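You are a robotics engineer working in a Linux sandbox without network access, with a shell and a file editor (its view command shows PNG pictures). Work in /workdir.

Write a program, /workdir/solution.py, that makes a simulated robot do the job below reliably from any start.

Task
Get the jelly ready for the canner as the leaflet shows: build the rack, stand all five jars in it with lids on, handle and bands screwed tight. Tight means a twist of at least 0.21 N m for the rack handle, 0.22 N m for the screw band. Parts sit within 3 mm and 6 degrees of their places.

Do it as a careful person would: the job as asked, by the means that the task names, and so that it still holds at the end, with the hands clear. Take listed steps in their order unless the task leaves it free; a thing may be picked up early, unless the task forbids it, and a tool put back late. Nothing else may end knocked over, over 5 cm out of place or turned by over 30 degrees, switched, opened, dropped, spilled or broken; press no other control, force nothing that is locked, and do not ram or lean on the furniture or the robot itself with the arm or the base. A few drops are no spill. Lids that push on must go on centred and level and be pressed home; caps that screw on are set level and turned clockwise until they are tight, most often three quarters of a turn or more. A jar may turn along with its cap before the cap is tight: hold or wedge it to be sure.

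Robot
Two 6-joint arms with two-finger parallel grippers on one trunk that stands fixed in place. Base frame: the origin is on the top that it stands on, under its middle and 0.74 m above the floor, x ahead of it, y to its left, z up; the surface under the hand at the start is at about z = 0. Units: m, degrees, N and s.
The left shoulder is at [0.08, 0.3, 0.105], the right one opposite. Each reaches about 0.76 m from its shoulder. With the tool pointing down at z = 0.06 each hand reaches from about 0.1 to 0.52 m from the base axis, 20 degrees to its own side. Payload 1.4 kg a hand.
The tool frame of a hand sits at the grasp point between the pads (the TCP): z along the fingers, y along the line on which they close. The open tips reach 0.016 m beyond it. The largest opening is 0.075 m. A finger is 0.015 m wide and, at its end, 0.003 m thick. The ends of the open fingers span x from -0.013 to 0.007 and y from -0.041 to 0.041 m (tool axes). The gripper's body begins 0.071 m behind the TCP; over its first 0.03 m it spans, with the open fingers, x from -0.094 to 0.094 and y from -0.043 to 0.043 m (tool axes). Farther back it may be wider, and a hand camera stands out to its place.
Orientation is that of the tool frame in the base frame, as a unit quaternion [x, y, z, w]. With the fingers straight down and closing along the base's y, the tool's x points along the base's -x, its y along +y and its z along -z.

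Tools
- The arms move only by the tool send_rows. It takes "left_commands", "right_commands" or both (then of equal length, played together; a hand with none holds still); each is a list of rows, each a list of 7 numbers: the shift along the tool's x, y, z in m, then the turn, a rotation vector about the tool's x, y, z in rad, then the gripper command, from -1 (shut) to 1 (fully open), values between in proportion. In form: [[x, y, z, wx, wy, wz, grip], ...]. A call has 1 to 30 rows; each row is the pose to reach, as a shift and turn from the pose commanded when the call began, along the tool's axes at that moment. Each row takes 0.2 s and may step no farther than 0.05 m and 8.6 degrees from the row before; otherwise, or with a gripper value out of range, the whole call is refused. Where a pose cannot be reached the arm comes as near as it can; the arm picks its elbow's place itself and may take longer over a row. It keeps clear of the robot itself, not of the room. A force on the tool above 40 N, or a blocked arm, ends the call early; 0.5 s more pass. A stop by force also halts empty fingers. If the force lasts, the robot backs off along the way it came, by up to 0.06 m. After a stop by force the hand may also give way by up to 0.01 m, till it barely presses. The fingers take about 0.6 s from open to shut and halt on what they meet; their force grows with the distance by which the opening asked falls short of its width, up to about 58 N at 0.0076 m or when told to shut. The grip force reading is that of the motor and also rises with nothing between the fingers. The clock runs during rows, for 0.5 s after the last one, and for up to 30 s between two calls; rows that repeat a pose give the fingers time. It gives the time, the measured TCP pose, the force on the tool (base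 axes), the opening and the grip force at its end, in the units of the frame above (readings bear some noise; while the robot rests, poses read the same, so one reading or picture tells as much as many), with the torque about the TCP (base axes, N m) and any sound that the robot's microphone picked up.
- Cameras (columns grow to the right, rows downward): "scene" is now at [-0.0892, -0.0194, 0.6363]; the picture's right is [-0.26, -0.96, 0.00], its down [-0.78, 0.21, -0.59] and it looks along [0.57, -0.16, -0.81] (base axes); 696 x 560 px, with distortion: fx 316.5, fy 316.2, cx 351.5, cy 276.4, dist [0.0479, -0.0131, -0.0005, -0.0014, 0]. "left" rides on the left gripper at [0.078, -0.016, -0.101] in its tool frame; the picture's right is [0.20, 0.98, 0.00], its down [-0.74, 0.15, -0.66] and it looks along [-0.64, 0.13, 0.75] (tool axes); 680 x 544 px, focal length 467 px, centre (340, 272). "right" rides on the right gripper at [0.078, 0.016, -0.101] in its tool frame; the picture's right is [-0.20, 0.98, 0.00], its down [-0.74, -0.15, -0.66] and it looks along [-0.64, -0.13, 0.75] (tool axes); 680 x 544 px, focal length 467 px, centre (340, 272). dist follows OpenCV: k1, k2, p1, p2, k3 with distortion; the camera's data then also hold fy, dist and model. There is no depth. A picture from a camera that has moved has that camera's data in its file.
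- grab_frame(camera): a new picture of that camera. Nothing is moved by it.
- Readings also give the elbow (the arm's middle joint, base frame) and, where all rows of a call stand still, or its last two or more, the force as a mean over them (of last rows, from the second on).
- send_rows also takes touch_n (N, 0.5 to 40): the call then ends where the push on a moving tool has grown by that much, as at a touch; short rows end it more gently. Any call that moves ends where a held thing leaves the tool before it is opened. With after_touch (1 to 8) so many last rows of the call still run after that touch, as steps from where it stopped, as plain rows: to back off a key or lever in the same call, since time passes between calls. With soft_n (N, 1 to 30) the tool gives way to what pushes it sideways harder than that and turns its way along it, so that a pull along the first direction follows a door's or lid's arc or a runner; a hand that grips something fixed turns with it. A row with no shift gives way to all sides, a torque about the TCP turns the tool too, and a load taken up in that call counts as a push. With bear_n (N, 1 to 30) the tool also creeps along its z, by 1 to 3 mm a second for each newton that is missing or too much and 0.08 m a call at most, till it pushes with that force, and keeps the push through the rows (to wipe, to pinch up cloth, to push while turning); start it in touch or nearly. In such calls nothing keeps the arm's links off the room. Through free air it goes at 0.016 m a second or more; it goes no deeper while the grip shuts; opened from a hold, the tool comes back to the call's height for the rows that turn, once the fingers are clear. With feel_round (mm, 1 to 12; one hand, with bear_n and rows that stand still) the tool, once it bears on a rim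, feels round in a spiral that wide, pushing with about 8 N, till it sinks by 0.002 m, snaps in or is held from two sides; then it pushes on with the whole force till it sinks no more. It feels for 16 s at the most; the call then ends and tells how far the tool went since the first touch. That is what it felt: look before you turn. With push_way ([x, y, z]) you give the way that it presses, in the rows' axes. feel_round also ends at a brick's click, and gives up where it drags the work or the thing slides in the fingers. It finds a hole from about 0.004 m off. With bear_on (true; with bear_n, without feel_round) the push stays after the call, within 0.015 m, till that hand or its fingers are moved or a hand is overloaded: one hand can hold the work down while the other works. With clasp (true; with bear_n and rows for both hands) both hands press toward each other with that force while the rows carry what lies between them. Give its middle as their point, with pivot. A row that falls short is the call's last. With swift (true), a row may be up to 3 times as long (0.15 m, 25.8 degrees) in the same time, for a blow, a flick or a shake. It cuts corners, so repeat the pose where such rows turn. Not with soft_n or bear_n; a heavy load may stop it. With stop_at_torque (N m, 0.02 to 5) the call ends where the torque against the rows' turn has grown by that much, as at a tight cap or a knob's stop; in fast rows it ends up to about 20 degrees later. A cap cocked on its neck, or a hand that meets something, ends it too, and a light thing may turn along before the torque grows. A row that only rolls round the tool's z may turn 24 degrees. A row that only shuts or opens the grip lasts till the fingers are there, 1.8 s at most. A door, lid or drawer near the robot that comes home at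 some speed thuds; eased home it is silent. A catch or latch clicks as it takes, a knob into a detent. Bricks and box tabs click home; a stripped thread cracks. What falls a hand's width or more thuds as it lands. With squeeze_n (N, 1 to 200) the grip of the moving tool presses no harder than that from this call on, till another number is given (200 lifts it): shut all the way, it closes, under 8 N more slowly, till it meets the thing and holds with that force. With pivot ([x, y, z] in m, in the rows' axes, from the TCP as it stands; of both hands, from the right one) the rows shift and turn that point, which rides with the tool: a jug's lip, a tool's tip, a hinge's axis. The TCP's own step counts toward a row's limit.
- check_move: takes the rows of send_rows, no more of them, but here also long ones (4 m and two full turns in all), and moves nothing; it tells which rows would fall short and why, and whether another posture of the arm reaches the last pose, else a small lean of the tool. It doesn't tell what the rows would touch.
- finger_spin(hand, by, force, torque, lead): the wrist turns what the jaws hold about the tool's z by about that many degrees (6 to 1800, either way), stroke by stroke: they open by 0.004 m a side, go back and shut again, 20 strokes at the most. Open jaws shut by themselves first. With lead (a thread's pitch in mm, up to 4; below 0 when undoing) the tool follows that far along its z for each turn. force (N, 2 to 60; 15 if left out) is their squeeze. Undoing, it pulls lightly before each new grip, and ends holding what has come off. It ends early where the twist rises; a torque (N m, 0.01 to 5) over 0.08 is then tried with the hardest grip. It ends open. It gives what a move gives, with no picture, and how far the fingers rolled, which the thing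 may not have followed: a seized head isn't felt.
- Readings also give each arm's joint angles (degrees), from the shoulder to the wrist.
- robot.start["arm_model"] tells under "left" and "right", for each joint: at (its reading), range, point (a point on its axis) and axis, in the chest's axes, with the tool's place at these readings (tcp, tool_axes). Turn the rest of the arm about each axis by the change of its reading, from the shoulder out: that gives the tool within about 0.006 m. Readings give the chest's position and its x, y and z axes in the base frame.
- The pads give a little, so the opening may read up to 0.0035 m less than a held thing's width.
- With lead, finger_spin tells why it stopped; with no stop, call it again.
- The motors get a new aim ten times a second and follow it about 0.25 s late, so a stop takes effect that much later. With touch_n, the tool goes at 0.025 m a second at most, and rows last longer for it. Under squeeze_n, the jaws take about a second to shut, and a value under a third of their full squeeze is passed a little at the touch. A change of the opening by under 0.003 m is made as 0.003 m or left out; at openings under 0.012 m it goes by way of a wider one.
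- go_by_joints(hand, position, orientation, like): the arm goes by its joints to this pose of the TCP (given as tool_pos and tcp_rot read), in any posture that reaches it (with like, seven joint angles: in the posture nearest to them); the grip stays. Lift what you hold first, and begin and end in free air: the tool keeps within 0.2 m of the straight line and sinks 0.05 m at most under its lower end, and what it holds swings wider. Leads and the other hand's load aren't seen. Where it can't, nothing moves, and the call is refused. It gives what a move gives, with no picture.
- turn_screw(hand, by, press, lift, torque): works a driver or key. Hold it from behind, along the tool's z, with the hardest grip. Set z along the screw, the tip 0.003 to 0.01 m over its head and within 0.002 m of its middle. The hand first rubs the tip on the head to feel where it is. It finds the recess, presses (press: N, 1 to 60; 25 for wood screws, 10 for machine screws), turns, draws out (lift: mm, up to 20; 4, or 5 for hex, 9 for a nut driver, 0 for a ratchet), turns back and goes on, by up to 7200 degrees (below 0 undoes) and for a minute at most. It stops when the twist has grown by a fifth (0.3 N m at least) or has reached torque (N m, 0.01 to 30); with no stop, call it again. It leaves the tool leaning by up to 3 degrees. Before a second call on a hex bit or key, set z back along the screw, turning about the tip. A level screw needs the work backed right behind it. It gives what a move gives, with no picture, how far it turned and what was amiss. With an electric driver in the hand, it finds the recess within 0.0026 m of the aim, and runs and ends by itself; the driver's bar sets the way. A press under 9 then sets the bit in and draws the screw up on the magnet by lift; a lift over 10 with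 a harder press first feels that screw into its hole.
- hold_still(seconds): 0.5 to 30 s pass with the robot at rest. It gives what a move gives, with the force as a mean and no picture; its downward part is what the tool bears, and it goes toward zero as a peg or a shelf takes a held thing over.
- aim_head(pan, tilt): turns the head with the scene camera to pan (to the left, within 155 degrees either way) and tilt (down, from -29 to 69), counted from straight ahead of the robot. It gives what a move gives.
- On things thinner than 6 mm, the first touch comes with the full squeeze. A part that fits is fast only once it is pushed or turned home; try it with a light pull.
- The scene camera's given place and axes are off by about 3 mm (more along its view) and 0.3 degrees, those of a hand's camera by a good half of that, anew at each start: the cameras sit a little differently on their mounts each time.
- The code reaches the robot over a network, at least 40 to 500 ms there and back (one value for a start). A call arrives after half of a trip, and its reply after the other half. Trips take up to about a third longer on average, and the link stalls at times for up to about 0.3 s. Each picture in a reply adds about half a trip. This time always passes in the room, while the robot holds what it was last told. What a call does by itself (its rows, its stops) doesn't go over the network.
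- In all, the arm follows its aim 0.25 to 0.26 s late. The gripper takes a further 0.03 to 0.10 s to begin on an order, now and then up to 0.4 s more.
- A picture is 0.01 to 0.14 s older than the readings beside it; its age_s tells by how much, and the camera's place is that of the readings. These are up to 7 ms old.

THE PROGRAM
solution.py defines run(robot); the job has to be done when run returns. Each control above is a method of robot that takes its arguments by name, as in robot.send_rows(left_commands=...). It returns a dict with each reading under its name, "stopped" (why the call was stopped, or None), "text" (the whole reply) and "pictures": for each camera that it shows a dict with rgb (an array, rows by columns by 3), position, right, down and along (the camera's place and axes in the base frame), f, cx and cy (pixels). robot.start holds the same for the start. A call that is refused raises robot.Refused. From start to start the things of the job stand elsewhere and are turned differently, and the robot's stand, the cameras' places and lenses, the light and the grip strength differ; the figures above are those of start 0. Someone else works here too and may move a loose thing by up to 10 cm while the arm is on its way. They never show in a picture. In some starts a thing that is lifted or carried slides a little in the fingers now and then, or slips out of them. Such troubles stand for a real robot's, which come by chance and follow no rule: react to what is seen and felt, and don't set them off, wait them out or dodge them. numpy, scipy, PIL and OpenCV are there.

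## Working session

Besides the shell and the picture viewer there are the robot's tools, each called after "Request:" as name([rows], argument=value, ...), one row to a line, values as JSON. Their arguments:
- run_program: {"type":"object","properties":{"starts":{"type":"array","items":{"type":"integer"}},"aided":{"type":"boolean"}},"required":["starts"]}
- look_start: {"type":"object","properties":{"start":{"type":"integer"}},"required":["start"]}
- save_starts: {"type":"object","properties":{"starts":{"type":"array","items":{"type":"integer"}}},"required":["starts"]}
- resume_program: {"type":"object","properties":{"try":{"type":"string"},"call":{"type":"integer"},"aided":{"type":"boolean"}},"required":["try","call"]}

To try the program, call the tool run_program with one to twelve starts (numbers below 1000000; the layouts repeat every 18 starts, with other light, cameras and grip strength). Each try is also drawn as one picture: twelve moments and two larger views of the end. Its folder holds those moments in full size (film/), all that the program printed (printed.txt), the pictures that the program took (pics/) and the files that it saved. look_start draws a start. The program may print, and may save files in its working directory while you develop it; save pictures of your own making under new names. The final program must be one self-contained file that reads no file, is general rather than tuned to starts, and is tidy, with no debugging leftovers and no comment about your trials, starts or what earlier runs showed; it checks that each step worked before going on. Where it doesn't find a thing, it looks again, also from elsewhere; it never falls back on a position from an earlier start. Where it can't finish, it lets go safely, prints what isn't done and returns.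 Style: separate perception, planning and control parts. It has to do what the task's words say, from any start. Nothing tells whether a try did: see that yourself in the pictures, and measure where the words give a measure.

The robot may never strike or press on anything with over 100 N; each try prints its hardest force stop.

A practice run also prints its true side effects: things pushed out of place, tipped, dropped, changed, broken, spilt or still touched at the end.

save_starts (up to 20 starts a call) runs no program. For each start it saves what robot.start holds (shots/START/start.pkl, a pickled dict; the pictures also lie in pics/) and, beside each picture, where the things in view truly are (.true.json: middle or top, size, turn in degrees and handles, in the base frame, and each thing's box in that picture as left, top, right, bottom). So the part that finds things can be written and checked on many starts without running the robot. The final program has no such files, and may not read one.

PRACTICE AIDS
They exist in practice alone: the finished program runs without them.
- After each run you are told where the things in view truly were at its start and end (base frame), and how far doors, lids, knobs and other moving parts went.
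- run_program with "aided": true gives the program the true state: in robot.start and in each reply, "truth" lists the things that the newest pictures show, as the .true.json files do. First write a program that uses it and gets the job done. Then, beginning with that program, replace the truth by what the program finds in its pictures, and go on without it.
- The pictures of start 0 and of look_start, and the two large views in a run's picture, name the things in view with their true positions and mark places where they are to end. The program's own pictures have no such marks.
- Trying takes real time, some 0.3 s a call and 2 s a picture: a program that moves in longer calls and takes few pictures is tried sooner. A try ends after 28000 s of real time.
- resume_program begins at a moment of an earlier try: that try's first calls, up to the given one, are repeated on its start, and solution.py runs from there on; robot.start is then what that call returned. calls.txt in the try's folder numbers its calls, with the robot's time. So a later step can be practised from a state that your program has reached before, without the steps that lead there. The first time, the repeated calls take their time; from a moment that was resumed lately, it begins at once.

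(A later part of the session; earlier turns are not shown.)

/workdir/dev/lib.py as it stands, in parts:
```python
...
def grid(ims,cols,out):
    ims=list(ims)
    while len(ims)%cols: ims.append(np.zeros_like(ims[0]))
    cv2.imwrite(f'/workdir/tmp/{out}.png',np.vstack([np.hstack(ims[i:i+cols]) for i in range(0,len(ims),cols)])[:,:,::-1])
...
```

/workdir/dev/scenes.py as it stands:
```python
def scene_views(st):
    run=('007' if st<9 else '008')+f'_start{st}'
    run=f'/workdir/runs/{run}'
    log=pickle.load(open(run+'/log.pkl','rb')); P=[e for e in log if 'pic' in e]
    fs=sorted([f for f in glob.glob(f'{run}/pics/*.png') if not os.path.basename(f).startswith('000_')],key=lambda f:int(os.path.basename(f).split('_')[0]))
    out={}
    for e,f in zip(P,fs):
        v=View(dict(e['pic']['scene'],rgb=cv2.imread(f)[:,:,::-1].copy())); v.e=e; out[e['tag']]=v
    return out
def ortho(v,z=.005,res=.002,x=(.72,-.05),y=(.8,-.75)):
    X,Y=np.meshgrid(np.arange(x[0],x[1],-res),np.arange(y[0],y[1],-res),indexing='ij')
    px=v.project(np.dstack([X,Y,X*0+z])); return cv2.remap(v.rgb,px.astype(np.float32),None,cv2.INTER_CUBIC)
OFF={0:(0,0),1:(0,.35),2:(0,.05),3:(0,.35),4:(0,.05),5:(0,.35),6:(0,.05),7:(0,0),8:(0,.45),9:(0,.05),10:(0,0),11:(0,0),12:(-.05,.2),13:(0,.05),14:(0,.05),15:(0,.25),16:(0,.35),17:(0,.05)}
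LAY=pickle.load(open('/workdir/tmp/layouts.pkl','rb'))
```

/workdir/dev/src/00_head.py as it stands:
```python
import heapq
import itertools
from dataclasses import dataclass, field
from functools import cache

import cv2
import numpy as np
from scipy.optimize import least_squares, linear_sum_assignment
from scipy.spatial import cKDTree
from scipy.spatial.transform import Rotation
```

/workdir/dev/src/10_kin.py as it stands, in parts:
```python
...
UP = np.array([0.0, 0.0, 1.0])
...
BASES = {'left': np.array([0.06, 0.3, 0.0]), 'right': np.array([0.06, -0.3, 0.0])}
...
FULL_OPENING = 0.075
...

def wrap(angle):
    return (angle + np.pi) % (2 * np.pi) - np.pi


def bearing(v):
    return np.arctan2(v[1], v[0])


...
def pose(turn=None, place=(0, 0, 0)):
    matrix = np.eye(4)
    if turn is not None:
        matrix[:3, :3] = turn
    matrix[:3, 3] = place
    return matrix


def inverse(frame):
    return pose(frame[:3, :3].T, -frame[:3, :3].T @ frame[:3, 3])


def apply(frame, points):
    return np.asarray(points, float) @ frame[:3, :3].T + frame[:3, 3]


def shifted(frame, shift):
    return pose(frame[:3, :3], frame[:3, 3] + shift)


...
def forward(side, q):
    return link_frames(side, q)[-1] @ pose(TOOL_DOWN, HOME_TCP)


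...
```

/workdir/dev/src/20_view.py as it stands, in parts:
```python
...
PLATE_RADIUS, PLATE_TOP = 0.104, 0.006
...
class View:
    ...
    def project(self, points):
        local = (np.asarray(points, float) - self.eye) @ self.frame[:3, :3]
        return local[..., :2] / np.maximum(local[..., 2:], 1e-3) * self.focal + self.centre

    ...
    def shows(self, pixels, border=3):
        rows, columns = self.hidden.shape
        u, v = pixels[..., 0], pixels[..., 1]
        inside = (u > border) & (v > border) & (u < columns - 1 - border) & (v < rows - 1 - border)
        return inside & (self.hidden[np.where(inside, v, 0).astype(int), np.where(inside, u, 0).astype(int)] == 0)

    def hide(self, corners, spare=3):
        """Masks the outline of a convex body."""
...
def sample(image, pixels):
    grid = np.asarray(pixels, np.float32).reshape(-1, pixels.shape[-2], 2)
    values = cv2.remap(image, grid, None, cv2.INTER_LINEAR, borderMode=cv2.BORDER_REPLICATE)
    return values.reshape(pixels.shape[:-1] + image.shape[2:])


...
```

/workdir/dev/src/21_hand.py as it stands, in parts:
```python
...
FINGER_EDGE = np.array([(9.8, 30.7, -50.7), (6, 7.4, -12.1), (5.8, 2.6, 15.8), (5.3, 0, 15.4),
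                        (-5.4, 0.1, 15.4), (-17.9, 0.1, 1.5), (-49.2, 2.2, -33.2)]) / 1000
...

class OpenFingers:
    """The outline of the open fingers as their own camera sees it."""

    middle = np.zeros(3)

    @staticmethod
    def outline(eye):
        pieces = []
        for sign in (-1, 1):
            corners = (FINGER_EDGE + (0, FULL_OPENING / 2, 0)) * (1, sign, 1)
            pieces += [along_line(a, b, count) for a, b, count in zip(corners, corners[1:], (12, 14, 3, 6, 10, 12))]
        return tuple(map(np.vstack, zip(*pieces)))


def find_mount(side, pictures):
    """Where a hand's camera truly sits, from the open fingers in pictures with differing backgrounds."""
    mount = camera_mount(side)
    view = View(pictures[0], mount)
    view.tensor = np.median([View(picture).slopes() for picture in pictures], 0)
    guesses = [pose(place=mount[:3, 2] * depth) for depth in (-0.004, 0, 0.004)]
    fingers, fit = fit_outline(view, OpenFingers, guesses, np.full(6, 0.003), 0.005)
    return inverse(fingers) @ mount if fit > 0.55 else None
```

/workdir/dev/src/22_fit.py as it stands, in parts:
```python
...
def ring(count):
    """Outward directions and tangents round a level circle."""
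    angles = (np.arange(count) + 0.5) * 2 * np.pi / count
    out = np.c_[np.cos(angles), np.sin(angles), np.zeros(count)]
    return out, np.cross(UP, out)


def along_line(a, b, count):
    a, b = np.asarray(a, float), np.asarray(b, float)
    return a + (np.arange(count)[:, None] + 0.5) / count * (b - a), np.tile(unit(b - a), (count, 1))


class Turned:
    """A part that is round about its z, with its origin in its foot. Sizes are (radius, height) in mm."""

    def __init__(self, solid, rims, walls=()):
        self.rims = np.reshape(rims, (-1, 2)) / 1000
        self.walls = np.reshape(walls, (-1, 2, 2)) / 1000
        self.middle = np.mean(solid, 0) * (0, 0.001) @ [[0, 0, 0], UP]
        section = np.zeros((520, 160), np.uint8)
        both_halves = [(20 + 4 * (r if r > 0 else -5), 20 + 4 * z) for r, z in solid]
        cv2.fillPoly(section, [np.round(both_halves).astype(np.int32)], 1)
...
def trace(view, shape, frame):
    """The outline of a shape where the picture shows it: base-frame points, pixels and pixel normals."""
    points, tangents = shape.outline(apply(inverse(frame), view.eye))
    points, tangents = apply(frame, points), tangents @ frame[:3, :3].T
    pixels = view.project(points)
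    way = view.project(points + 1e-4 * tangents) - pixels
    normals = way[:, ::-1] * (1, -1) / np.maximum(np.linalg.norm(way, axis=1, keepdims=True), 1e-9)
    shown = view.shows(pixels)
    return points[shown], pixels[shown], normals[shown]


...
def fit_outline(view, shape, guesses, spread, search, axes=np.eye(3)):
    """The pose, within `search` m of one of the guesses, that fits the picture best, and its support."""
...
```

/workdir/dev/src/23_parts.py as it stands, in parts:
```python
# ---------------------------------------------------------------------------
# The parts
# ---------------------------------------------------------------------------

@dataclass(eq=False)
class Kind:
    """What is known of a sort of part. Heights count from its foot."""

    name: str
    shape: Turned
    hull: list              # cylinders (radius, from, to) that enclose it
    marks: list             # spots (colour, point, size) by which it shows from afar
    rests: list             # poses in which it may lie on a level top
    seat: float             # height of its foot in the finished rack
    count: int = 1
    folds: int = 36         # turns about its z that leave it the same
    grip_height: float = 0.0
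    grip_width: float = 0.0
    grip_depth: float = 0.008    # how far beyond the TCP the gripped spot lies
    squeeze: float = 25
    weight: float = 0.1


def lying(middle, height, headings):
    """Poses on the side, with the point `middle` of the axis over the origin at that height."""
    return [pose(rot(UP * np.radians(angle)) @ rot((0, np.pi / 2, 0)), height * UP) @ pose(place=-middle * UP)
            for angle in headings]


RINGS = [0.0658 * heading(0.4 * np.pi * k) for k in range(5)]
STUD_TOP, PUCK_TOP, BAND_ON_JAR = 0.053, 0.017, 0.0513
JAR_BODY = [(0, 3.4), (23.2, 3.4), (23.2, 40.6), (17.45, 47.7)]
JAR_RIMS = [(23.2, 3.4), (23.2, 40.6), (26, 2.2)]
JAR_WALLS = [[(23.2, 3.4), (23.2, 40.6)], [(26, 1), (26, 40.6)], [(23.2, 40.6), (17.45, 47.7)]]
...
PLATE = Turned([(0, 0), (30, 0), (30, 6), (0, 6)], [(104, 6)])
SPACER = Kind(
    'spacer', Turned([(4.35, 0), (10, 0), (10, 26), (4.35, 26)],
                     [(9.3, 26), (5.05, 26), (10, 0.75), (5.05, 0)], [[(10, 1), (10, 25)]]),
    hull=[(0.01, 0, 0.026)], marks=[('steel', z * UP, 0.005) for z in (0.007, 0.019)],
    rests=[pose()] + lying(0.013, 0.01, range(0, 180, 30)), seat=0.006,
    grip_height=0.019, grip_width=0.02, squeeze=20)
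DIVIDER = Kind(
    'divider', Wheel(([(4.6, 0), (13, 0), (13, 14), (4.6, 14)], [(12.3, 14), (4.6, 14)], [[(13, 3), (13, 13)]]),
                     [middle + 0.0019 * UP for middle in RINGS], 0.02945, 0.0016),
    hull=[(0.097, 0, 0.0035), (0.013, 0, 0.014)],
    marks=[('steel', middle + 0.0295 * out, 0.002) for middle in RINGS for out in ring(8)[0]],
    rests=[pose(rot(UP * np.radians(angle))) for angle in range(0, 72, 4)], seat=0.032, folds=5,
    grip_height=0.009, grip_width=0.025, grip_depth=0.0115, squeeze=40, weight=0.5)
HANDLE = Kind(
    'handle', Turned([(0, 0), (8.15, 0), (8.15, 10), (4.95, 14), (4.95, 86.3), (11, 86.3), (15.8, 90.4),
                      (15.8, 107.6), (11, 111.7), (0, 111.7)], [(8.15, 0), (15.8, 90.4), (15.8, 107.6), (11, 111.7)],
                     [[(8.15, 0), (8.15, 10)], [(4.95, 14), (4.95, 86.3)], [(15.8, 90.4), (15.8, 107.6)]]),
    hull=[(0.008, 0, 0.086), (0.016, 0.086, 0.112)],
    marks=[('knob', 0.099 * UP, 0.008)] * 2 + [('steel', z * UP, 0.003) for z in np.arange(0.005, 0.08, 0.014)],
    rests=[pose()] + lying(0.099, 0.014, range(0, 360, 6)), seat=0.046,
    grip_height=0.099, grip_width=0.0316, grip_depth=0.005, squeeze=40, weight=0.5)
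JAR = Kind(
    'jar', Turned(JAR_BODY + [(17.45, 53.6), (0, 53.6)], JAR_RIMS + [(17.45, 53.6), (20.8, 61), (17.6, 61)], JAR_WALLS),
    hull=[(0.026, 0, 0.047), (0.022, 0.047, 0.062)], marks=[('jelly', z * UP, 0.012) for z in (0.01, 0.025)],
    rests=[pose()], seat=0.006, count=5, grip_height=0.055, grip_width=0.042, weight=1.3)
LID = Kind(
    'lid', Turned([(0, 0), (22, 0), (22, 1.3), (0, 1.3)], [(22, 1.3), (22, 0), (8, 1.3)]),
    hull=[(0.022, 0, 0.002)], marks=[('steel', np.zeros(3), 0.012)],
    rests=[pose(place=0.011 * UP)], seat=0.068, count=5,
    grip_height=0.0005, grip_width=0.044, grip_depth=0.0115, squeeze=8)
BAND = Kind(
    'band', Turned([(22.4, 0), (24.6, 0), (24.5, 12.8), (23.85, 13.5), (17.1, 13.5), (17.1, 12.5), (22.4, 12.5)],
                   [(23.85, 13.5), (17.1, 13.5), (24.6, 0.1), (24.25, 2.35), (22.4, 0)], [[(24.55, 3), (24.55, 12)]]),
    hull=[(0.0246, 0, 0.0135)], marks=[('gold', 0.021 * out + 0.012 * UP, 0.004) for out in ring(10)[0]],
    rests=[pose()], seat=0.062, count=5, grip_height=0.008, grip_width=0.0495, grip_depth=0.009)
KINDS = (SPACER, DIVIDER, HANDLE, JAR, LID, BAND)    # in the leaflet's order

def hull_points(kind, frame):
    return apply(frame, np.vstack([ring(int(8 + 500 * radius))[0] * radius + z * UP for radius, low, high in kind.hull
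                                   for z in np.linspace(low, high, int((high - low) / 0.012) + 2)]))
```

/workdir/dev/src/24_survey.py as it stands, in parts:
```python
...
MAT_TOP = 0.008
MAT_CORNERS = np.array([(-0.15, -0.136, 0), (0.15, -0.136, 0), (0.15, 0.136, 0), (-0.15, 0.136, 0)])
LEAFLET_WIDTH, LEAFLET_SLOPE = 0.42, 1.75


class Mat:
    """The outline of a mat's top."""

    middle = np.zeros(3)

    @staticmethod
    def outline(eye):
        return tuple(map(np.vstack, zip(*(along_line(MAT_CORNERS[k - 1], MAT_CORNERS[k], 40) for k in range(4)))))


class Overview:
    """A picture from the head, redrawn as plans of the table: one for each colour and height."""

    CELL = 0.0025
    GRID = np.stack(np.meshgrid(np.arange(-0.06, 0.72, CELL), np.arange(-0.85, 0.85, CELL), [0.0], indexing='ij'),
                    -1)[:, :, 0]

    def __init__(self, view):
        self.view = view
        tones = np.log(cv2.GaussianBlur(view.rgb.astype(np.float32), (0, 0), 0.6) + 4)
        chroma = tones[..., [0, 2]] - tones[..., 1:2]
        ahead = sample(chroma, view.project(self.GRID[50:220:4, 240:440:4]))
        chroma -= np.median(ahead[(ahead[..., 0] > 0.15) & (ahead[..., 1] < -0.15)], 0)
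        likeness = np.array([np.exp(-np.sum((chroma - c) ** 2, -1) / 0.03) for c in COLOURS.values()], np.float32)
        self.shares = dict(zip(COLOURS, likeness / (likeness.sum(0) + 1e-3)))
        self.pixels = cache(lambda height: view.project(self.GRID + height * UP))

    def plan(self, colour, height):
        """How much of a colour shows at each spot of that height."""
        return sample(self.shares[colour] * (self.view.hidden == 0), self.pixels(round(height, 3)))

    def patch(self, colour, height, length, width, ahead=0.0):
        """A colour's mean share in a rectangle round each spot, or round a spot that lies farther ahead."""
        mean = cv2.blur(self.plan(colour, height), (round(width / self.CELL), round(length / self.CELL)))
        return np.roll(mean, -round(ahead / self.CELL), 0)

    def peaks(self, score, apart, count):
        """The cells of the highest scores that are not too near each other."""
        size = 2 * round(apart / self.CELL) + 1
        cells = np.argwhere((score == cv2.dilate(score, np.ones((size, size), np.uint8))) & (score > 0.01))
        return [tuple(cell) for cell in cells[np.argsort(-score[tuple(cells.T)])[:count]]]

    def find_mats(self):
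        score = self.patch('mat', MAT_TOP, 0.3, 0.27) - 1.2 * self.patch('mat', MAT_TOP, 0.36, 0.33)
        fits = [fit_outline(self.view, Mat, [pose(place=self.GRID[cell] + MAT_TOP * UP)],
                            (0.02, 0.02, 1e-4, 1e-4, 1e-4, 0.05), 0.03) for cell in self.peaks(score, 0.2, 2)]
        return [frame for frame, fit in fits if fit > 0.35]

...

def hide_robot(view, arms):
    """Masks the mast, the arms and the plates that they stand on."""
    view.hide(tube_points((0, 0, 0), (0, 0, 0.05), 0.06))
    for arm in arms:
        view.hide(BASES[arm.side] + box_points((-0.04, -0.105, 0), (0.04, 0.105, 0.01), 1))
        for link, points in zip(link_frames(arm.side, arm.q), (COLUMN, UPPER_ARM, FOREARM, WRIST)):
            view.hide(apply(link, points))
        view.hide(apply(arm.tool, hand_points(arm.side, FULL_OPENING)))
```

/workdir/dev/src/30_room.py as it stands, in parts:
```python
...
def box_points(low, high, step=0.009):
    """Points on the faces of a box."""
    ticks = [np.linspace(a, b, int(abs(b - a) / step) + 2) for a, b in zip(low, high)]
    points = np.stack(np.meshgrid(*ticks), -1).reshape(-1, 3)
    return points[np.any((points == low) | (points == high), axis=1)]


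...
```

View /workdir/tmp/out.png

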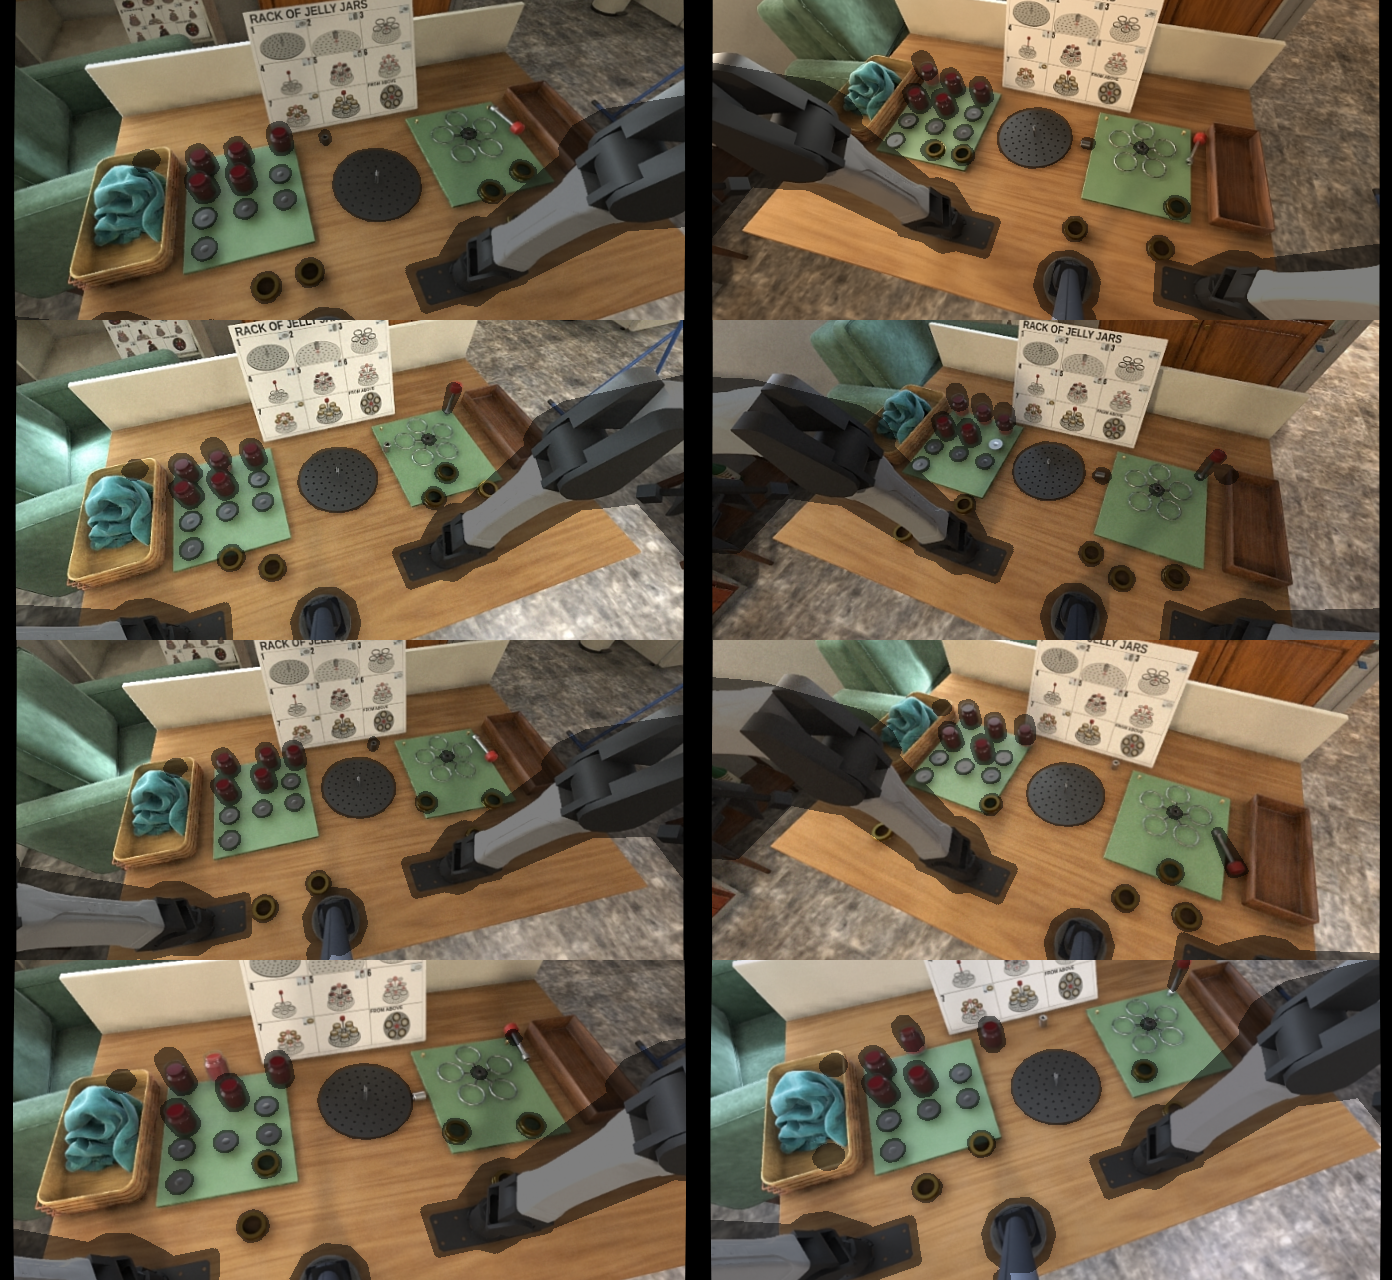

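```bash
cd /workdir/dev; python3 - <<'E'
p='src/22_fit.py'; s=open(p).read()
s=s.replace('''class Turned:
''','''class Lines:
    """A shape whose outline is the same straight edges from every side: (from, to, number of points)."""

    middle = np.zeros(3)

    def __init__(self, edges):
        self.traced = tuple(map(np.vstack, zip(*(along_line(*edge) for edge in edges))))

    def outline(self, eye):
        return self.traced


class Turned:
''')
open('src/21_fit.py','w').write(s.rstrip('\n')+'\n\n\n')
import os; os.remove(p)
s=open('src/21_hand.py').read(); os.remove('src/21_hand.py')
a=s.index('class OpenFingers'); b=s.index('def find_mount')
s=s[:a]+s[b:]
s=s.replace("    fingers, fit = fit_outline(view, OpenFingers,","""    fingers = [(FINGER_EDGE + (0, FULL_OPENING / 2, 0)) * (1, sign, 1) for sign in (-1, 1)]
    edges = Lines(edge for corners in fingers for edge in zip(corners, corners[1:], (12, 14, 3, 6, 10, 12)))
    frame, fit = fit_outline(view, edges,""").replace("inverse(fingers)","inverse(frame)")
s='''# ---------------------------------------------------------------------------
# Perception: the hand in its own camera
# ---------------------------------------------------------------------------

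'''+s
open('src/22_hand.py','w').write(s)
p='src/23_parts.py'; s=open(p).read()
s=s.replace("marks=[('knob', 0.099 * UP, 0.008)] * 2 + [","marks=[('knob', 0.099 * UP, 0.008)] + [")
s=s.replace("marks=[('jelly', z * UP, 0.012) for z in (0.01, 0.025)]","marks=[('red', z * UP, 0.012) for z in (0.005, 0.025, 0.05)]")
open(p,'w').write(s)
p='src/24_survey.py'; s=open(p).read()
a=s.index('class Mat:'); b=s.index('class Overview')
s=s[:a]+s[b:]
s=s.replace('''LEAFLET_WIDTH, LEAFLET_SLOPE = 0.42, 1.75
''','''LEAFLET_CORNERS = np.array([(0.13, 0.209, 0.22), (0, 0.209, 0.003), (0, -0.209, 0.003), (0.13, -0.209, 0.22)])
MAT = Lines((MAT_CORNERS[k - 1], MAT_CORNERS[k], 40) for k in range(4))
LEAFLET = Lines((LEAFLET_CORNERS[k], LEAFLET_CORNERS[k + 1], 40) for k in range(3))
LEVEL = np.array([0.01, 0.01, 1e-4, 1e-4, 1e-4, 0.04])    # spread of a thing that can only slide and turn
''')
a=s.index('    def find_mats'); b=s.index('def hide_robot')
s=s[:a]+'''    def best_fits(self, shape, score, height, count):
        fits = [fit_outline(self.view, shape, [pose(place=self.GRID[cell] + height * UP)], LEVEL, 0.01)
                for cell in self.peaks(score, 0.08, count)]
        return [frame for frame, fit in sorted(fits, key=lambda found: -found[1]) if fit > 0.35]

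    def find_mats(self):
        score = self.patch('mat', MAT_TOP, 0.3, 0.27) - 1.2 * self.patch('mat', MAT_TOP, 0.34, 0.31)
        return self.best_fits(MAT, score, MAT_TOP, 2)

    def find_leaflet(self):
        score = (self.patch('steel', 0.017, 0.02, 0.42, 0.01) - self.patch('steel', 0, 0.02, 0.42, -0.01)
                 - 0.6 * self.patch('steel', 0.017, 0.02, 0.48, 0.01))
        score[-20:] = 0
        return self.best_fits(LEAFLET, score, 0, 1)

    def find_plate(self):
        score = self.patch('steel', PLATE_TOP, 0.17, 0.17) - 1.3 * self.patch('steel', PLATE_TOP, 0.27, 0.27)
        return self.best_fits(PLATE, score, 0, 3)[:1]

    def candidates(self, kind, zone, count):
        """Poses within the zone at which a kind's marks show best, each with how well they do."""
        @cache
        def contrast(colour, height, size):
            plan = self.plan(colour, height)
            near, far = (cv2.GaussianBlur(plan, (0, 0), sigma / self.CELL) for sigma in (0.7 * size, 2.5 * size))
            return near - 1.2 * far

        def score(rest):
            by_colour = {}
            for colour, point, size in kind.marks:
                x, y, z = apply(rest, point)
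                by_colour.setdefault(colour, []).append(np.roll(
                    contrast(colour, round(z + MAT_TOP / 2, 3), size), (-round(x / self.CELL), -round(y / self.CELL)), (0, 1)))
            return np.min([np.mean(plans, 0) for plans in by_colour.values()], 0) * zone

        scores = np.array([score(rest) for rest in kind.rests])
        best = scores.max(0)
        return [(shifted(kind.rests[scores[:, row, column].argmax()], self.GRID[row, column]), best[row, column])
                for row, column in self.peaks(best, 0.03, count)]


'''+s[b:]
s=s.replace('''        self.pixels = cache''','''        self.shares['red'] = self.shares['jelly'] + self.shares['knob']
        self.pixels = cache''')
open(p,'w').write(s)
E
cat > /workdir/dev/sv1.py <<'E'
exec(open('/workdir/dev/lib.py').read()); exec(open('/workdir/dev/scenes.py').read())
import time, types
def fake_arms(deg): 
    out=[]
    for s,sg in (('left',1),('right',-1)):
        q=np.radians([sg*deg,10,-15,-15,0,0]); out.append(types.SimpleNamespace(side=s,q=q,tool=forward(s,q)))
    return out
if __name__=='__main__':
  ims=[]; stats={}
  for st,tag in itertools.product(range(18),('park',)):
    v=scene_views(st)[tag]; hide_robot(v,fake_arms(114.6)); t0=time.time(); o=Overview(v); off=np.r_[OFF[st],0]
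    mats=o.find_mats(); lf=o.find_leaflet()[0]; pl=o.find_plate()[0][:3,3]
    T=[t for t in LAY[st] if 'plate' in t['name']][0]
    f=lambda m:'%.0f,%.0f/%.1f'%(*((m[:3,3]-off)[:2]*1e3),np.degrees(bearing(m[:3,0])))
    s=f'{st} '+' '.join(map(f,sorted(mats,key=lambda m:m[1,3])+[lf]))
    ys=[m[1,3] for m in mats]; zone=(o.GRID[...,1]>min(ys)-.26)&(o.GRID[...,1]<max(ys)+.26)
    v.hide(apply(lf,LEAFLET_CORNERS),1)
    v.hide(apply(pose(place=pl),ring(20)[0]*.104+.006*UP),1)
    m=max(mats,key=lambda m:m[1,3]); v.hide(apply(m,box_points((-.14,.155,0),(.19,.33,.07),1)))
    for kind,nm in ((DIVIDER,'divider'),(HANDLE,'handle'),(JAR,'jelly'),(LID,'lid'),(BAND,'band'),(SPACER,'spacer')):
        C=o.candidates(kind,zone,kind.count+3)
        Ts=[t for t in LAY[st] if nm in t['name']]; out=[]
        for F,sc in C:
            F=shifted(F,.004*UP)
            F2,fit=fit_outline(v,kind.shape,[F],np.array([.006,.006,.003,.08,.08,.1]),.008)
            c=apply(F2,(0,0,kind.hull[-1][2]/2)); d=min(np.linalg.norm(c[:2]-t['centre'][:2]) for t in Ts)
            out.append((sc,fit,d,F2))
        out.sort(key=lambda r:-r[1]*r[0])
        for k,r in enumerate(out):
            stats.setdefault((kind.name,'true' if r[2]<.03 else 'top?' if k<kind.count else 'rest'),[]).append(r[:3])
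            if k<kind.count and r[2]>.03 and kind is not BAND or k>=kind.count and r[2]<.03: s+=' | %s#%d %.2f/%.2f d%.0f'%(kind.name,k,r[0],r[1],r[2]*1e3)
        for *_,F in out[:kind.count]: 
            v.hide(hull_points(kind,F) if kind is not DIVIDER else apply(F,ring(8)[0]*.016+.007*UP),1)
    print(s)
    im=v.rgb.copy(); im[v.hidden>0]//=2; ims.append(im[100:420])
  for k,r in sorted(stats.items()):
    r=np.array(r); print(k,len(r),'colour',np.percentile(r[:,0],[0,50,100]).round(2),'fit',np.percentile(r[:,1],[0,50,100]).round(2),'prod',np.percentile(r[:,0]*r[:,1],[0,50,100]).round(3))
  grid(ims[10:18],2,'out')
E
cd /workdir; python3 dev/sv1.py
```

```text
0 361,-476/0.2 361,114/0.0 545,-203/0.0
1 364,-476/-0.4 366,114/0.1 544,-225/-1.5
2 352,-463/0.2 361,117/0.1 538,-211/-1.1
3 359,-478/-0.2 360,111/-0.3 533,-182/2.1
4 357,-474/-0.6 364,90/1.5 539,-182/-0.4
5 359,-478/-0.2 360,112/0.0 542,-186/0.0 | band#7 0.04/0.00 d11
6 354,-472/-0.3 357,117/-0.3 538,-182/-0.4 | spacer#0 0.63/0.30 d525 | spacer#1 0.42/0.23 d14
7 367,-479/0.5 366,115/-0.0 552,-189/-0.2
8 371,-482/2.3 368,118/0.1 547,-183/1.6 | lid#4 0.57/0.24 d653
9 361,-477/0.2 360,117/0.2 537,-188/-2.5
10 368,-476/0.2 362,115/0.2 549,-187/0.4
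11 356,-473/-0.3 358,112/0.0 540,-202/-0.3
12 352,-474/-0.4 358,111/-0.0 532,-156/-0.7
13 360,-475/-0.3 362,115/-0.3 542,-201/-1.7
14 363,-477/-0.0 362,111/0.1 543,-193/0.3
15 357,-475/-0.1 361,111/-0.0 536,-186/-0.1
16 359,-475/-0.3 363,118/-0.2 545,-184/-0.4
17 350,-463/-0.0 352,114/-0.1 528,-150/-1.3 | band#7 0.05/0.15 d29
('band', 'rest') 49 colour [0.01 0.02 0.07] fit [0.   0.2  0.35] prod [0.    0.005 0.018]
('band', 'top?') 42 colour [0.01 0.2  0.34] fit [0.21 0.6  0.82] prod [0.003 0.113 0.236]
('band', 'true') 50 colour [0.04 0.25 0.33] fit [0.   0.69 0.86] prod [0.    0.17  0.257]
('divider', 'rest') 54 colour [0.02 0.03 0.05] fit [0.14 0.26 0.63] prod [0.004 0.008 0.024]
('divider', 'true') 18 colour [0.04 0.06 0.11] fit [0.48 0.56 0.6 ] prod [0.019 0.033 0.059]
('handle', 'rest') 52 colour [0.01 0.14 0.31] fit [0.24 0.43 0.6 ] prod [0.004 0.059 0.176]
('handle', 'true') 18 colour [0.14 0.22 0.28] fit [0.58 0.69 0.77] prod [0.09  0.151 0.198]
('jar', 'rest') 54 colour [0.02 0.06 0.13] fit [0.12 0.2  0.32] prod [0.003 0.012 0.039]
('jar', 'true') 90 colour [0.22 0.45 0.51] fit [0.36 0.54 0.67] prod [0.135 0.246 0.318]
('lid', 'rest') 54 colour [0.15 0.42 0.59] fit [0.08 0.25 0.61] prod [0.019 0.087 0.345]
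('lid', 'top?') 1 colour [0.57 0.57 0.57] fit [0.24 0.24 0.24] prod [0.137 0.137 0.137]
('lid', 'true') 89 colour [0.45 0.56 0.6 ] fit [0.64 0.84 0.89] prod [0.346 0.468 0.527]
('spacer', 'rest') 53 colour [0.24 0.34 0.63] fit [0.   0.23 0.49] prod [0.    0.091 0.226]
('spacer', 'top?') 1 colour [0.63 0.63 0.63] fit [0.3 0.3 0.3] prod [0.187 0.187 0.187]
('spacer', 'true') 18 colour [0.38 0.49 0.52] fit [0.23 0.49 0.71] prod [0.097 0.23  0.367]
```

```bash
cd /workdir/dev; python3 - <<'E'
p='src/23_parts.py'; s=open(p).read()
s=s.replace('''    rests: list             # poses''','''    plain: float            # how well those usually show
    rests: list             # poses''')
s=s.replace('''    count: int = 1
''','''    entry: float            # height of its foot where it begins to go into that seat
    count: int = 1
''')
s=s.replace("for z in (0.007, 0.019)],\n","for z in (0.007, 0.019)], plain=0.49,\n").replace("range(0, 180, 30)), seat=0.006,","range(0, 180, 30)), seat=0.006, entry=STUD_TOP,")
s=s.replace("for out in ring(8)[0]],\n","for out in ring(8)[0]], plain=0.06,\n").replace("seat=0.032,","seat=0.032, entry=STUD_TOP,")
s=s.replace("    rests=[pose()] + lying(0.099, 0.014, range(0, 360, 6)), seat=0.046,","    plain=0.22, rests=[pose()] + lying(0.099, 0.014, range(0, 360, 6)), seat=0.046, entry=STUD_TOP,")
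s=s.replace("    rests=[pose()], seat=0.006, count=5, grip","    plain=0.45, rests=[pose()], seat=0.006, entry=0.036, count=5, grip")
s=s.replace("0.012)],\n    rests=[pose(place=0.011 * UP)], seat=0.068,","0.012)], plain=0.56,\n    rests=[pose(place=0.011 * UP)], seat=0.068, entry=0.07,")
s=s.replace("    rests=[pose()], seat=0.062, count=5, grip_height","    plain=0.25, rests=[pose()], seat=0.062, entry=0.0693, count=5,\n    grip_height")
s=s.replace('''KINDS = (''','''SEALED_JAR = replace(
    JAR, shape=Turned(JAR_BODY + [(17.45, 51.3), (24.6, 51.3), (24.5, 64.1), (23.85, 64.8), (0, 64.8)],
                      JAR_RIMS + [(23.85, 64.8), (17.1, 64.8), (24.6, 51.4), (24.25, 53.65)],
                      JAR_WALLS + [[(24.55, 54.3), (24.55, 63.3)]]),
    hull=[(0.026, 0, 0.065)], grip_height=BAND_ON_JAR + BAND.grip_height, grip_width=BAND.grip_width,
    grip_depth=BAND.grip_depth, squeeze=60, weight=1.4)
KINDS = (''')
s=s.rstrip('\n')+'''


@dataclass(eq=False)
class Part:
    kind: Kind
    frame: np.ndarray

    @property
    def middle(self):
        return apply(self.frame, self.kind.hull[-1][2] / 2 * UP)

    @property
    def upright(self):
        return abs(self.frame[2, 2]) > 0.7

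    def columns(self):
        """The room that it takes, as columns for a map of heights."""
        slope = np.hypot(*self.frame[:2, 2])
        ends = [(apply(self.frame, [low * UP, high * UP]), radius) for radius, low, high in self.kind.hull]
        return [(axis, radius, axis[:, 2].max() + radius * slope) for axis, radius in ends]


'''
open(p,'w').write(s)
p='src/00_head.py'; s=open(p).read()
s=s.replace("dataclass, field","dataclass, replace"); open(p,'w').write(s)
p='src/24_survey.py'; s=open(p).read()
s=s.replace('''        ahead = sample(chroma, view.project(self.GRID[50:220:4, 240:440:4]))
        chroma -= np.median(ahead[(ahead[..., 0] > 0.15) & (ahead[..., 1] < -0.15)], 0)
''','''        pixels = view.project(self.GRID[:240:4, 140:-140:4])
        table = sample(chroma, pixels)[view.shows(pixels)]
        wood = table[(table[:, 0] > 0.15) & (table[:, 1] < -0.15)]
        chroma -= np.median(wood, 0) if len(wood) > 20 else (0.3, -0.42)
''')
s=s.replace('''        return sample(self.shares[colour] * (self.view.hidden == 0), self.pixels(round(height, 3)))
''','''        pixels = self.pixels(round(height, 3))
        return sample(self.shares[colour], pixels) * self.view.shows(pixels)
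''')
open(p,'w').write(s)
E
cat > src/25_world.py <<'E'
# ---------------------------------------------------------------------------
# Perception: what is known of the table
# ---------------------------------------------------------------------------

class World:
    """The furniture, the rack with what has been put into it, and the loose parts."""

    def __init__(self):
        self.mats, self.leaflet, self.rack = [], None, None
        self.cloth, self.pucks, self.loose, self.ghosts = [], [], [], []
        self.placed = {}    # the poses, in the rack's frame, of parts by their kind and place

    def seat(self, kind, place):
        """Where a part belongs. Lids and bands belong on their jar, wherever that stands in its ring."""
        if kind in (LID, BAND) and (JAR, place) in self.placed:
            spot = self.placed[JAR, place][:3, 3] * (1, 1, 0)
        else:
            spot = RINGS[place] * (kind.count > 1)
        return self.rack @ pose(place=spot + kind.seat * UP)

    def racked(self, skip=()):
        return [Part(kind, self.rack @ frame) for (kind, place), frame in self.placed.items() if (kind, place) not in skip]

    def inside_mat(self, point):
        """How far a point lies inside the edge of a mat; below 0 outside them."""
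        return max(np.min(MAT_CORNERS[2, :2] - np.abs(apply(inverse(mat), point)[:2])) for mat in self.mats)

    def ground(self, point):
        return MAT_TOP * (self.inside_mat(point) > 0)

    def beside_mats(self):
        """The strips outside the mats, which hold baskets and trays, with their heights."""
        strips = []
        for mat, sign in zip(sorted(self.mats, key=lambda mat: mat[1, 3]), (-1, 1)):
            corners = mat[:3, 3] + [(x, sign * y, 0) for x, y in ((-0.15, 0.168), (0.17, 0.168), (0.17, 0.4), (-0.15, 0.4))]
            full = any(abs(outline[:, 1].mean() - corners[:, 1].mean()) < 0.15 for outline in self.cloth)
            strips.append((corners, 0.012 * full, 0.085 if full else 0.055))
        return strips

    def columns(self, without=None, skip=()):
        """All that an arm has to keep clear of, each as a ground outline, a radius round it and a height."""
        columns = [(np.zeros(3), 0.06, 0.05), (np.zeros(3), 0.035, 0.7), (self.rack[:3, 3], PLATE_RADIUS, PLATE_TOP),
                   (self.rack[:3, 3], 0.004, STUD_TOP), *self.beside_mats()]
        for base in BASES.values():
            columns += [(base, 0.052, 0.14), (base + MAT_CORNERS * (0.25, 0.75, 0), 0, 0.008)]
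        for part in np.linspace(0, 1, 24):
            edge = apply(self.leaflet, LEAFLET_CORNERS[1:3] + 1.5 * part * (LEAFLET_CORNERS[0] - LEAFLET_CORNERS[1]))
            columns.append((edge, 0.005, edge[0, 2] + 0.01))
        columns += [(apply(mat, MAT_CORNERS), 0, MAT_TOP) for mat in self.mats]
        columns += [(outline, 0, 0.105) for outline in self.cloth] + [(puck, 0.012, PUCK_TOP) for puck in self.pucks]
        return columns + [c for part in self.loose + self.racked(skip) if part is not without for c in part.columns()]

    def find_furniture(self, view):
        """Finds the mats, the leaflet and the rack plate. Returns whether all are known."""
        overview = Overview(view)
        if len(mats := overview.find_mats()) == 2:
            self.mats = mats
            cloth = cv2.morphologyEx((overview.plan('cloth', 0.08) > 0.7).view(np.uint8), cv2.MORPH_OPEN, np.ones((7, 7)))
            outlines = cv2.findContours(cloth * self.zone(0.34), cv2.RETR_EXTERNAL, cv2.CHAIN_APPROX_SIMPLE)[0]
            self.cloth = [Overview.GRID[tuple(cv2.convexHull(outline)[:, 0].T[::-1])] for outline in outlines]
        self.leaflet = next(iter(overview.find_leaflet()), self.leaflet)
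        self.rack = next(iter(overview.find_plate()), self.rack)
        return len(self.mats) == 2 and self.leaflet is not None and self.rack is not None

    def zone(self, beyond):
        """The cells of an overview that lie at most so far to the side of the mats' middles."""
        sides = [mat[1, 3] for mat in self.mats]
        x, y = Overview.GRID[..., 0], Overview.GRID[..., 1]
        return (y > min(sides) - beyond) & (y < max(sides) + beyond) & (x < self.leaflet[0, 3] + 0.16
                                                                        if self.leaflet is not None else True)

    def hide_fixtures(self, view):
        view.hide(apply(self.leaflet, LEAFLET_CORNERS), 2)
        view.hide(apply(self.rack, ring(20)[0] * PLATE_RADIUS + PLATE_TOP * UP), 1)
        for corners, _, height in self.beside_mats():
            view.hide(np.vstack([corners * (1, 1, 0), corners * (1, 1, 0) + height * UP]), 0)
        for part in self.racked():
            view.hide(hull_points(part.kind, part.frame), 2)

    def update(self, view, kinds=(JAR, BAND, DIVIDER, HANDLE, LID, SPACER)):
        """Checks the loose parts against a picture and adds missing ones. Returns the kinds that leave a doubt."""
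        overview, zone, doubtful = Overview(view), self.zone(0.25), set()
        self.hide_fixtures(view)
        for kind in kinds:
            wanted = kind.count - sum(placed is kind for placed, _ in self.placed)
            if wanted and not self.update_kind(overview, zone, kind, wanted):
                doubtful.add(kind)
            for part in self.loose:
                if part.kind is kind and kind is not DIVIDER:
                    view.hide(hull_points(kind, part.frame), 2)
                elif part.kind is kind:
                    view.hide(apply(part.frame, ring(8)[0] * 0.016 + 0.008 * UP), 2)
        return doubtful

    def update_kind(self, overview, zone, kind, wanted):
        view = overview.view
        spots = [(Part(kind, shifted(frame, self.ground(frame[:3, 3]) * UP)), colour / kind.plain)
                 for frame, colour in overview.candidates(kind, zone, wanted + 4) if colour > 0.25 * kind.plain]
        known = [part for part in self.loose if part.kind is kind]
        kept = [part for part in known if any(distance(part.middle, spot.middle) < 0.02 for spot, _ in spots)
                or view.shows(view.project(hull_points(kind, part.frame))).mean() < 0.8]
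        taken = [part.middle for part in kept + self.ghosts if part.kind is kind]
        found = []
        for spot, colour in spots if len(kept) < wanted else ():
            spot.frame, fit = fit_outline(view, kind.shape, [spot.frame], (0.006, 0.006, 0.003, 0.06, 0.06, 0.1), 0.008)
            if fit > 0.2 and fit * colour > 0.18:
                found.append((fit * min(colour, 1), spot))
        for _, spot in sorted(found, key=lambda entry: -entry[0]):
            if len(kept) < wanted and all(distance(spot.middle, other) > 0.03 for other in taken):
                kept.append(spot)
                taken.append(spot.middle)
        unseen = [part for part in known if part not in kept][:wanted - len(kept)]
        self.loose = [part for part in self.loose if part.kind is not kind] + kept + unseen
        return len(kept) == wanted


E
python3 - <<'E'
p='/workdir/dev/src/10_kin.py'; s=open(p).read()
s=s.replace('''def wrap(angle):''','''def distance(a, b):
    """The distance between two points as seen from above."""
    return np.hypot(a[0] - b[0], a[1] - b[1])


def wrap(angle):''')
open(p,'w').write(s)
E
cat > /workdir/dev/sv1.py <<'E'
exec(open('/workdir/dev/lib.py').read()); exec(open('/workdir/dev/scenes.py').read())
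import time, types
NM={'divider':'divider','handle':'handle','jar':'jelly','lid':'lid','band':'band','spacer':'spacer'}
def fake_arms(deg): 
    out=[]
    for s,sg in (('left',1),('right',-1)):
        q=np.radians([sg*deg,10,-15,-15,0,0]); out.append(types.SimpleNamespace(side=s,q=q,tool=forward(s,q)))
    return out
def surveyed(st,tag='park'):
    v=scene_views(st)[tag]; hide_robot(v,fake_arms({'up':0,'right2':63}.get(tag,114.6))); w=World()
    if not w.find_furniture(v): return None,None,v
    return w,w.update(v),v
if __name__=='__main__':
  ims=[]
  for st in range(18):
   s=f'{st}'
   for tag in ('park','left','right'):
    t0=time.time(); w,d,v=surveyed(st,tag)
    if w is None: s+=' || none'; continue
    s+=' || %s %.1fs cloth%d doubt %s'%(tag,time.time()-t0,len(w.cloth),[k.name for k in d])
    for p in w.loose:
        e=min(distance(p.middle,t['centre']) for t in LAY[st] if NM[p.kind.name] in t['name'])
        if e>.025 and (p.kind is not BAND or sum('band' in t['name'] for t in LAY[st])==5): s+=' %s@%.0f,%.0f'%(p.kind.name,*(p.middle[:2]-OFF[st])*1e3)
    if tag=='park': im=v.rgb.copy(); im[v.hidden>0]//=2; ims.append(im[100:420])
   print(s)
  grid(ims[10:18],2,'out')
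E
cd /workdir; python3 dev/sv1.py
```

```text
0 || park 1.1s cloth1 doubt ['band'] spacer@605,22 || left 1.2s cloth1 doubt ['handle', 'divider', 'band'] || right 1.3s cloth1 doubt ['band']
1 || park 1.2s cloth1 doubt [] || left 1.2s cloth1 doubt [] || right 1.2s cloth0 doubt ['jar', 'handle'] jar@460,-635 lid@376,-319 lid@215,158 spacer@392,-607
2 || park 1.3s cloth1 doubt ['band'] || left 1.2s cloth1 doubt ['handle', 'band'] spacer@270,-524 || right 1.4s cloth1 doubt ['band'] spacer@-4,298
3 || park 1.1s cloth2 doubt ['band'] || left 1.2s cloth2 doubt ['band'] lid@397,-322 spacer@253,189 || right 1.2s cloth0 doubt ['jar', 'band'] lid@390,-320 lid@-63,-293 spacer@213,174
4 || park 1.2s cloth1 doubt ['band'] || left 1.1s cloth0 doubt ['jar', 'lid', 'handle', 'band'] spacer@260,-563 || right 1.3s cloth1 doubt ['divider', 'band']
5 || park 1.3s cloth1 doubt ['band'] || left 1.3s cloth1 doubt ['band'] || right 1.3s cloth0 doubt ['jar', 'handle', 'band'] jar@286,-628 lid@369,-586 lid@-60,-291
6 || park 1.3s cloth1 doubt ['band'] spacer@-62,-9 || none || right 1.2s cloth0 doubt ['band'] spacer@555,298
7 || park 1.2s cloth1 doubt ['band'] || left 1.2s cloth1 doubt ['handle', 'divider', 'band'] spacer@180,-438 || right 1.4s cloth1 doubt ['band']
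8 || park 1.3s cloth1 doubt ['band'] lid@-62,-501 || left 1.2s cloth1 doubt ['handle', 'band'] jar@580,-613 lid@540,264 || right 1.2s cloth0 doubt ['jar', 'lid', 'band'] lid@514,-211 lid@215,60 spacer@-5,-77
9 || park 1.2s cloth1 doubt ['band'] || left 1.1s cloth1 doubt ['handle', 'divider', 'band'] spacer@502,-404 || right 1.1s cloth0 doubt ['band'] spacer@570,307
10 || park 1.1s cloth1 doubt ['band'] || none || right 1.1s cloth1 doubt ['band']
11 || park 1.0s cloth2 doubt ['band'] || left 1.1s cloth2 doubt ['handle', 'band'] spacer@203,-494 || right 1.2s cloth1 doubt ['band']
12 || park 1.3s cloth2 doubt ['handle'] jar@432,-570 || left 1.2s cloth2 doubt [] || right 1.3s cloth0 doubt []
13 || park 1.1s cloth1 doubt [] || left 1.0s cloth0 doubt ['jar', 'lid', 'handle', 'band'] spacer@208,-557 || right 1.2s cloth1 doubt []
14 || park 1.2s cloth1 doubt [] || left 1.1s cloth1 doubt ['handle', 'band'] spacer@193,-522 || right 1.1s cloth3 doubt ['band']
15 || park 1.2s cloth1 doubt [] || left 1.2s cloth1 doubt [] || right 1.3s cloth0 doubt ['handle'] jar@554,-631 lid@487,-593 lid@492,-186 spacer@205,252
16 || park 1.3s cloth1 doubt ['band'] || left 1.1s cloth1 doubt ['band'] lid@305,-322 spacer@256,197 || right 1.0s cloth0 doubt ['jar', 'handle', 'band'] jar@313,-628 lid@310,-317 lid@406,-600 spacer@215,177
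17 || park 1.1s cloth2 doubt [] || left 1.2s cloth1 doubt ['handle', 'band'] spacer@178,-483 || right 1.1s cloth1 doubt ['band']
```

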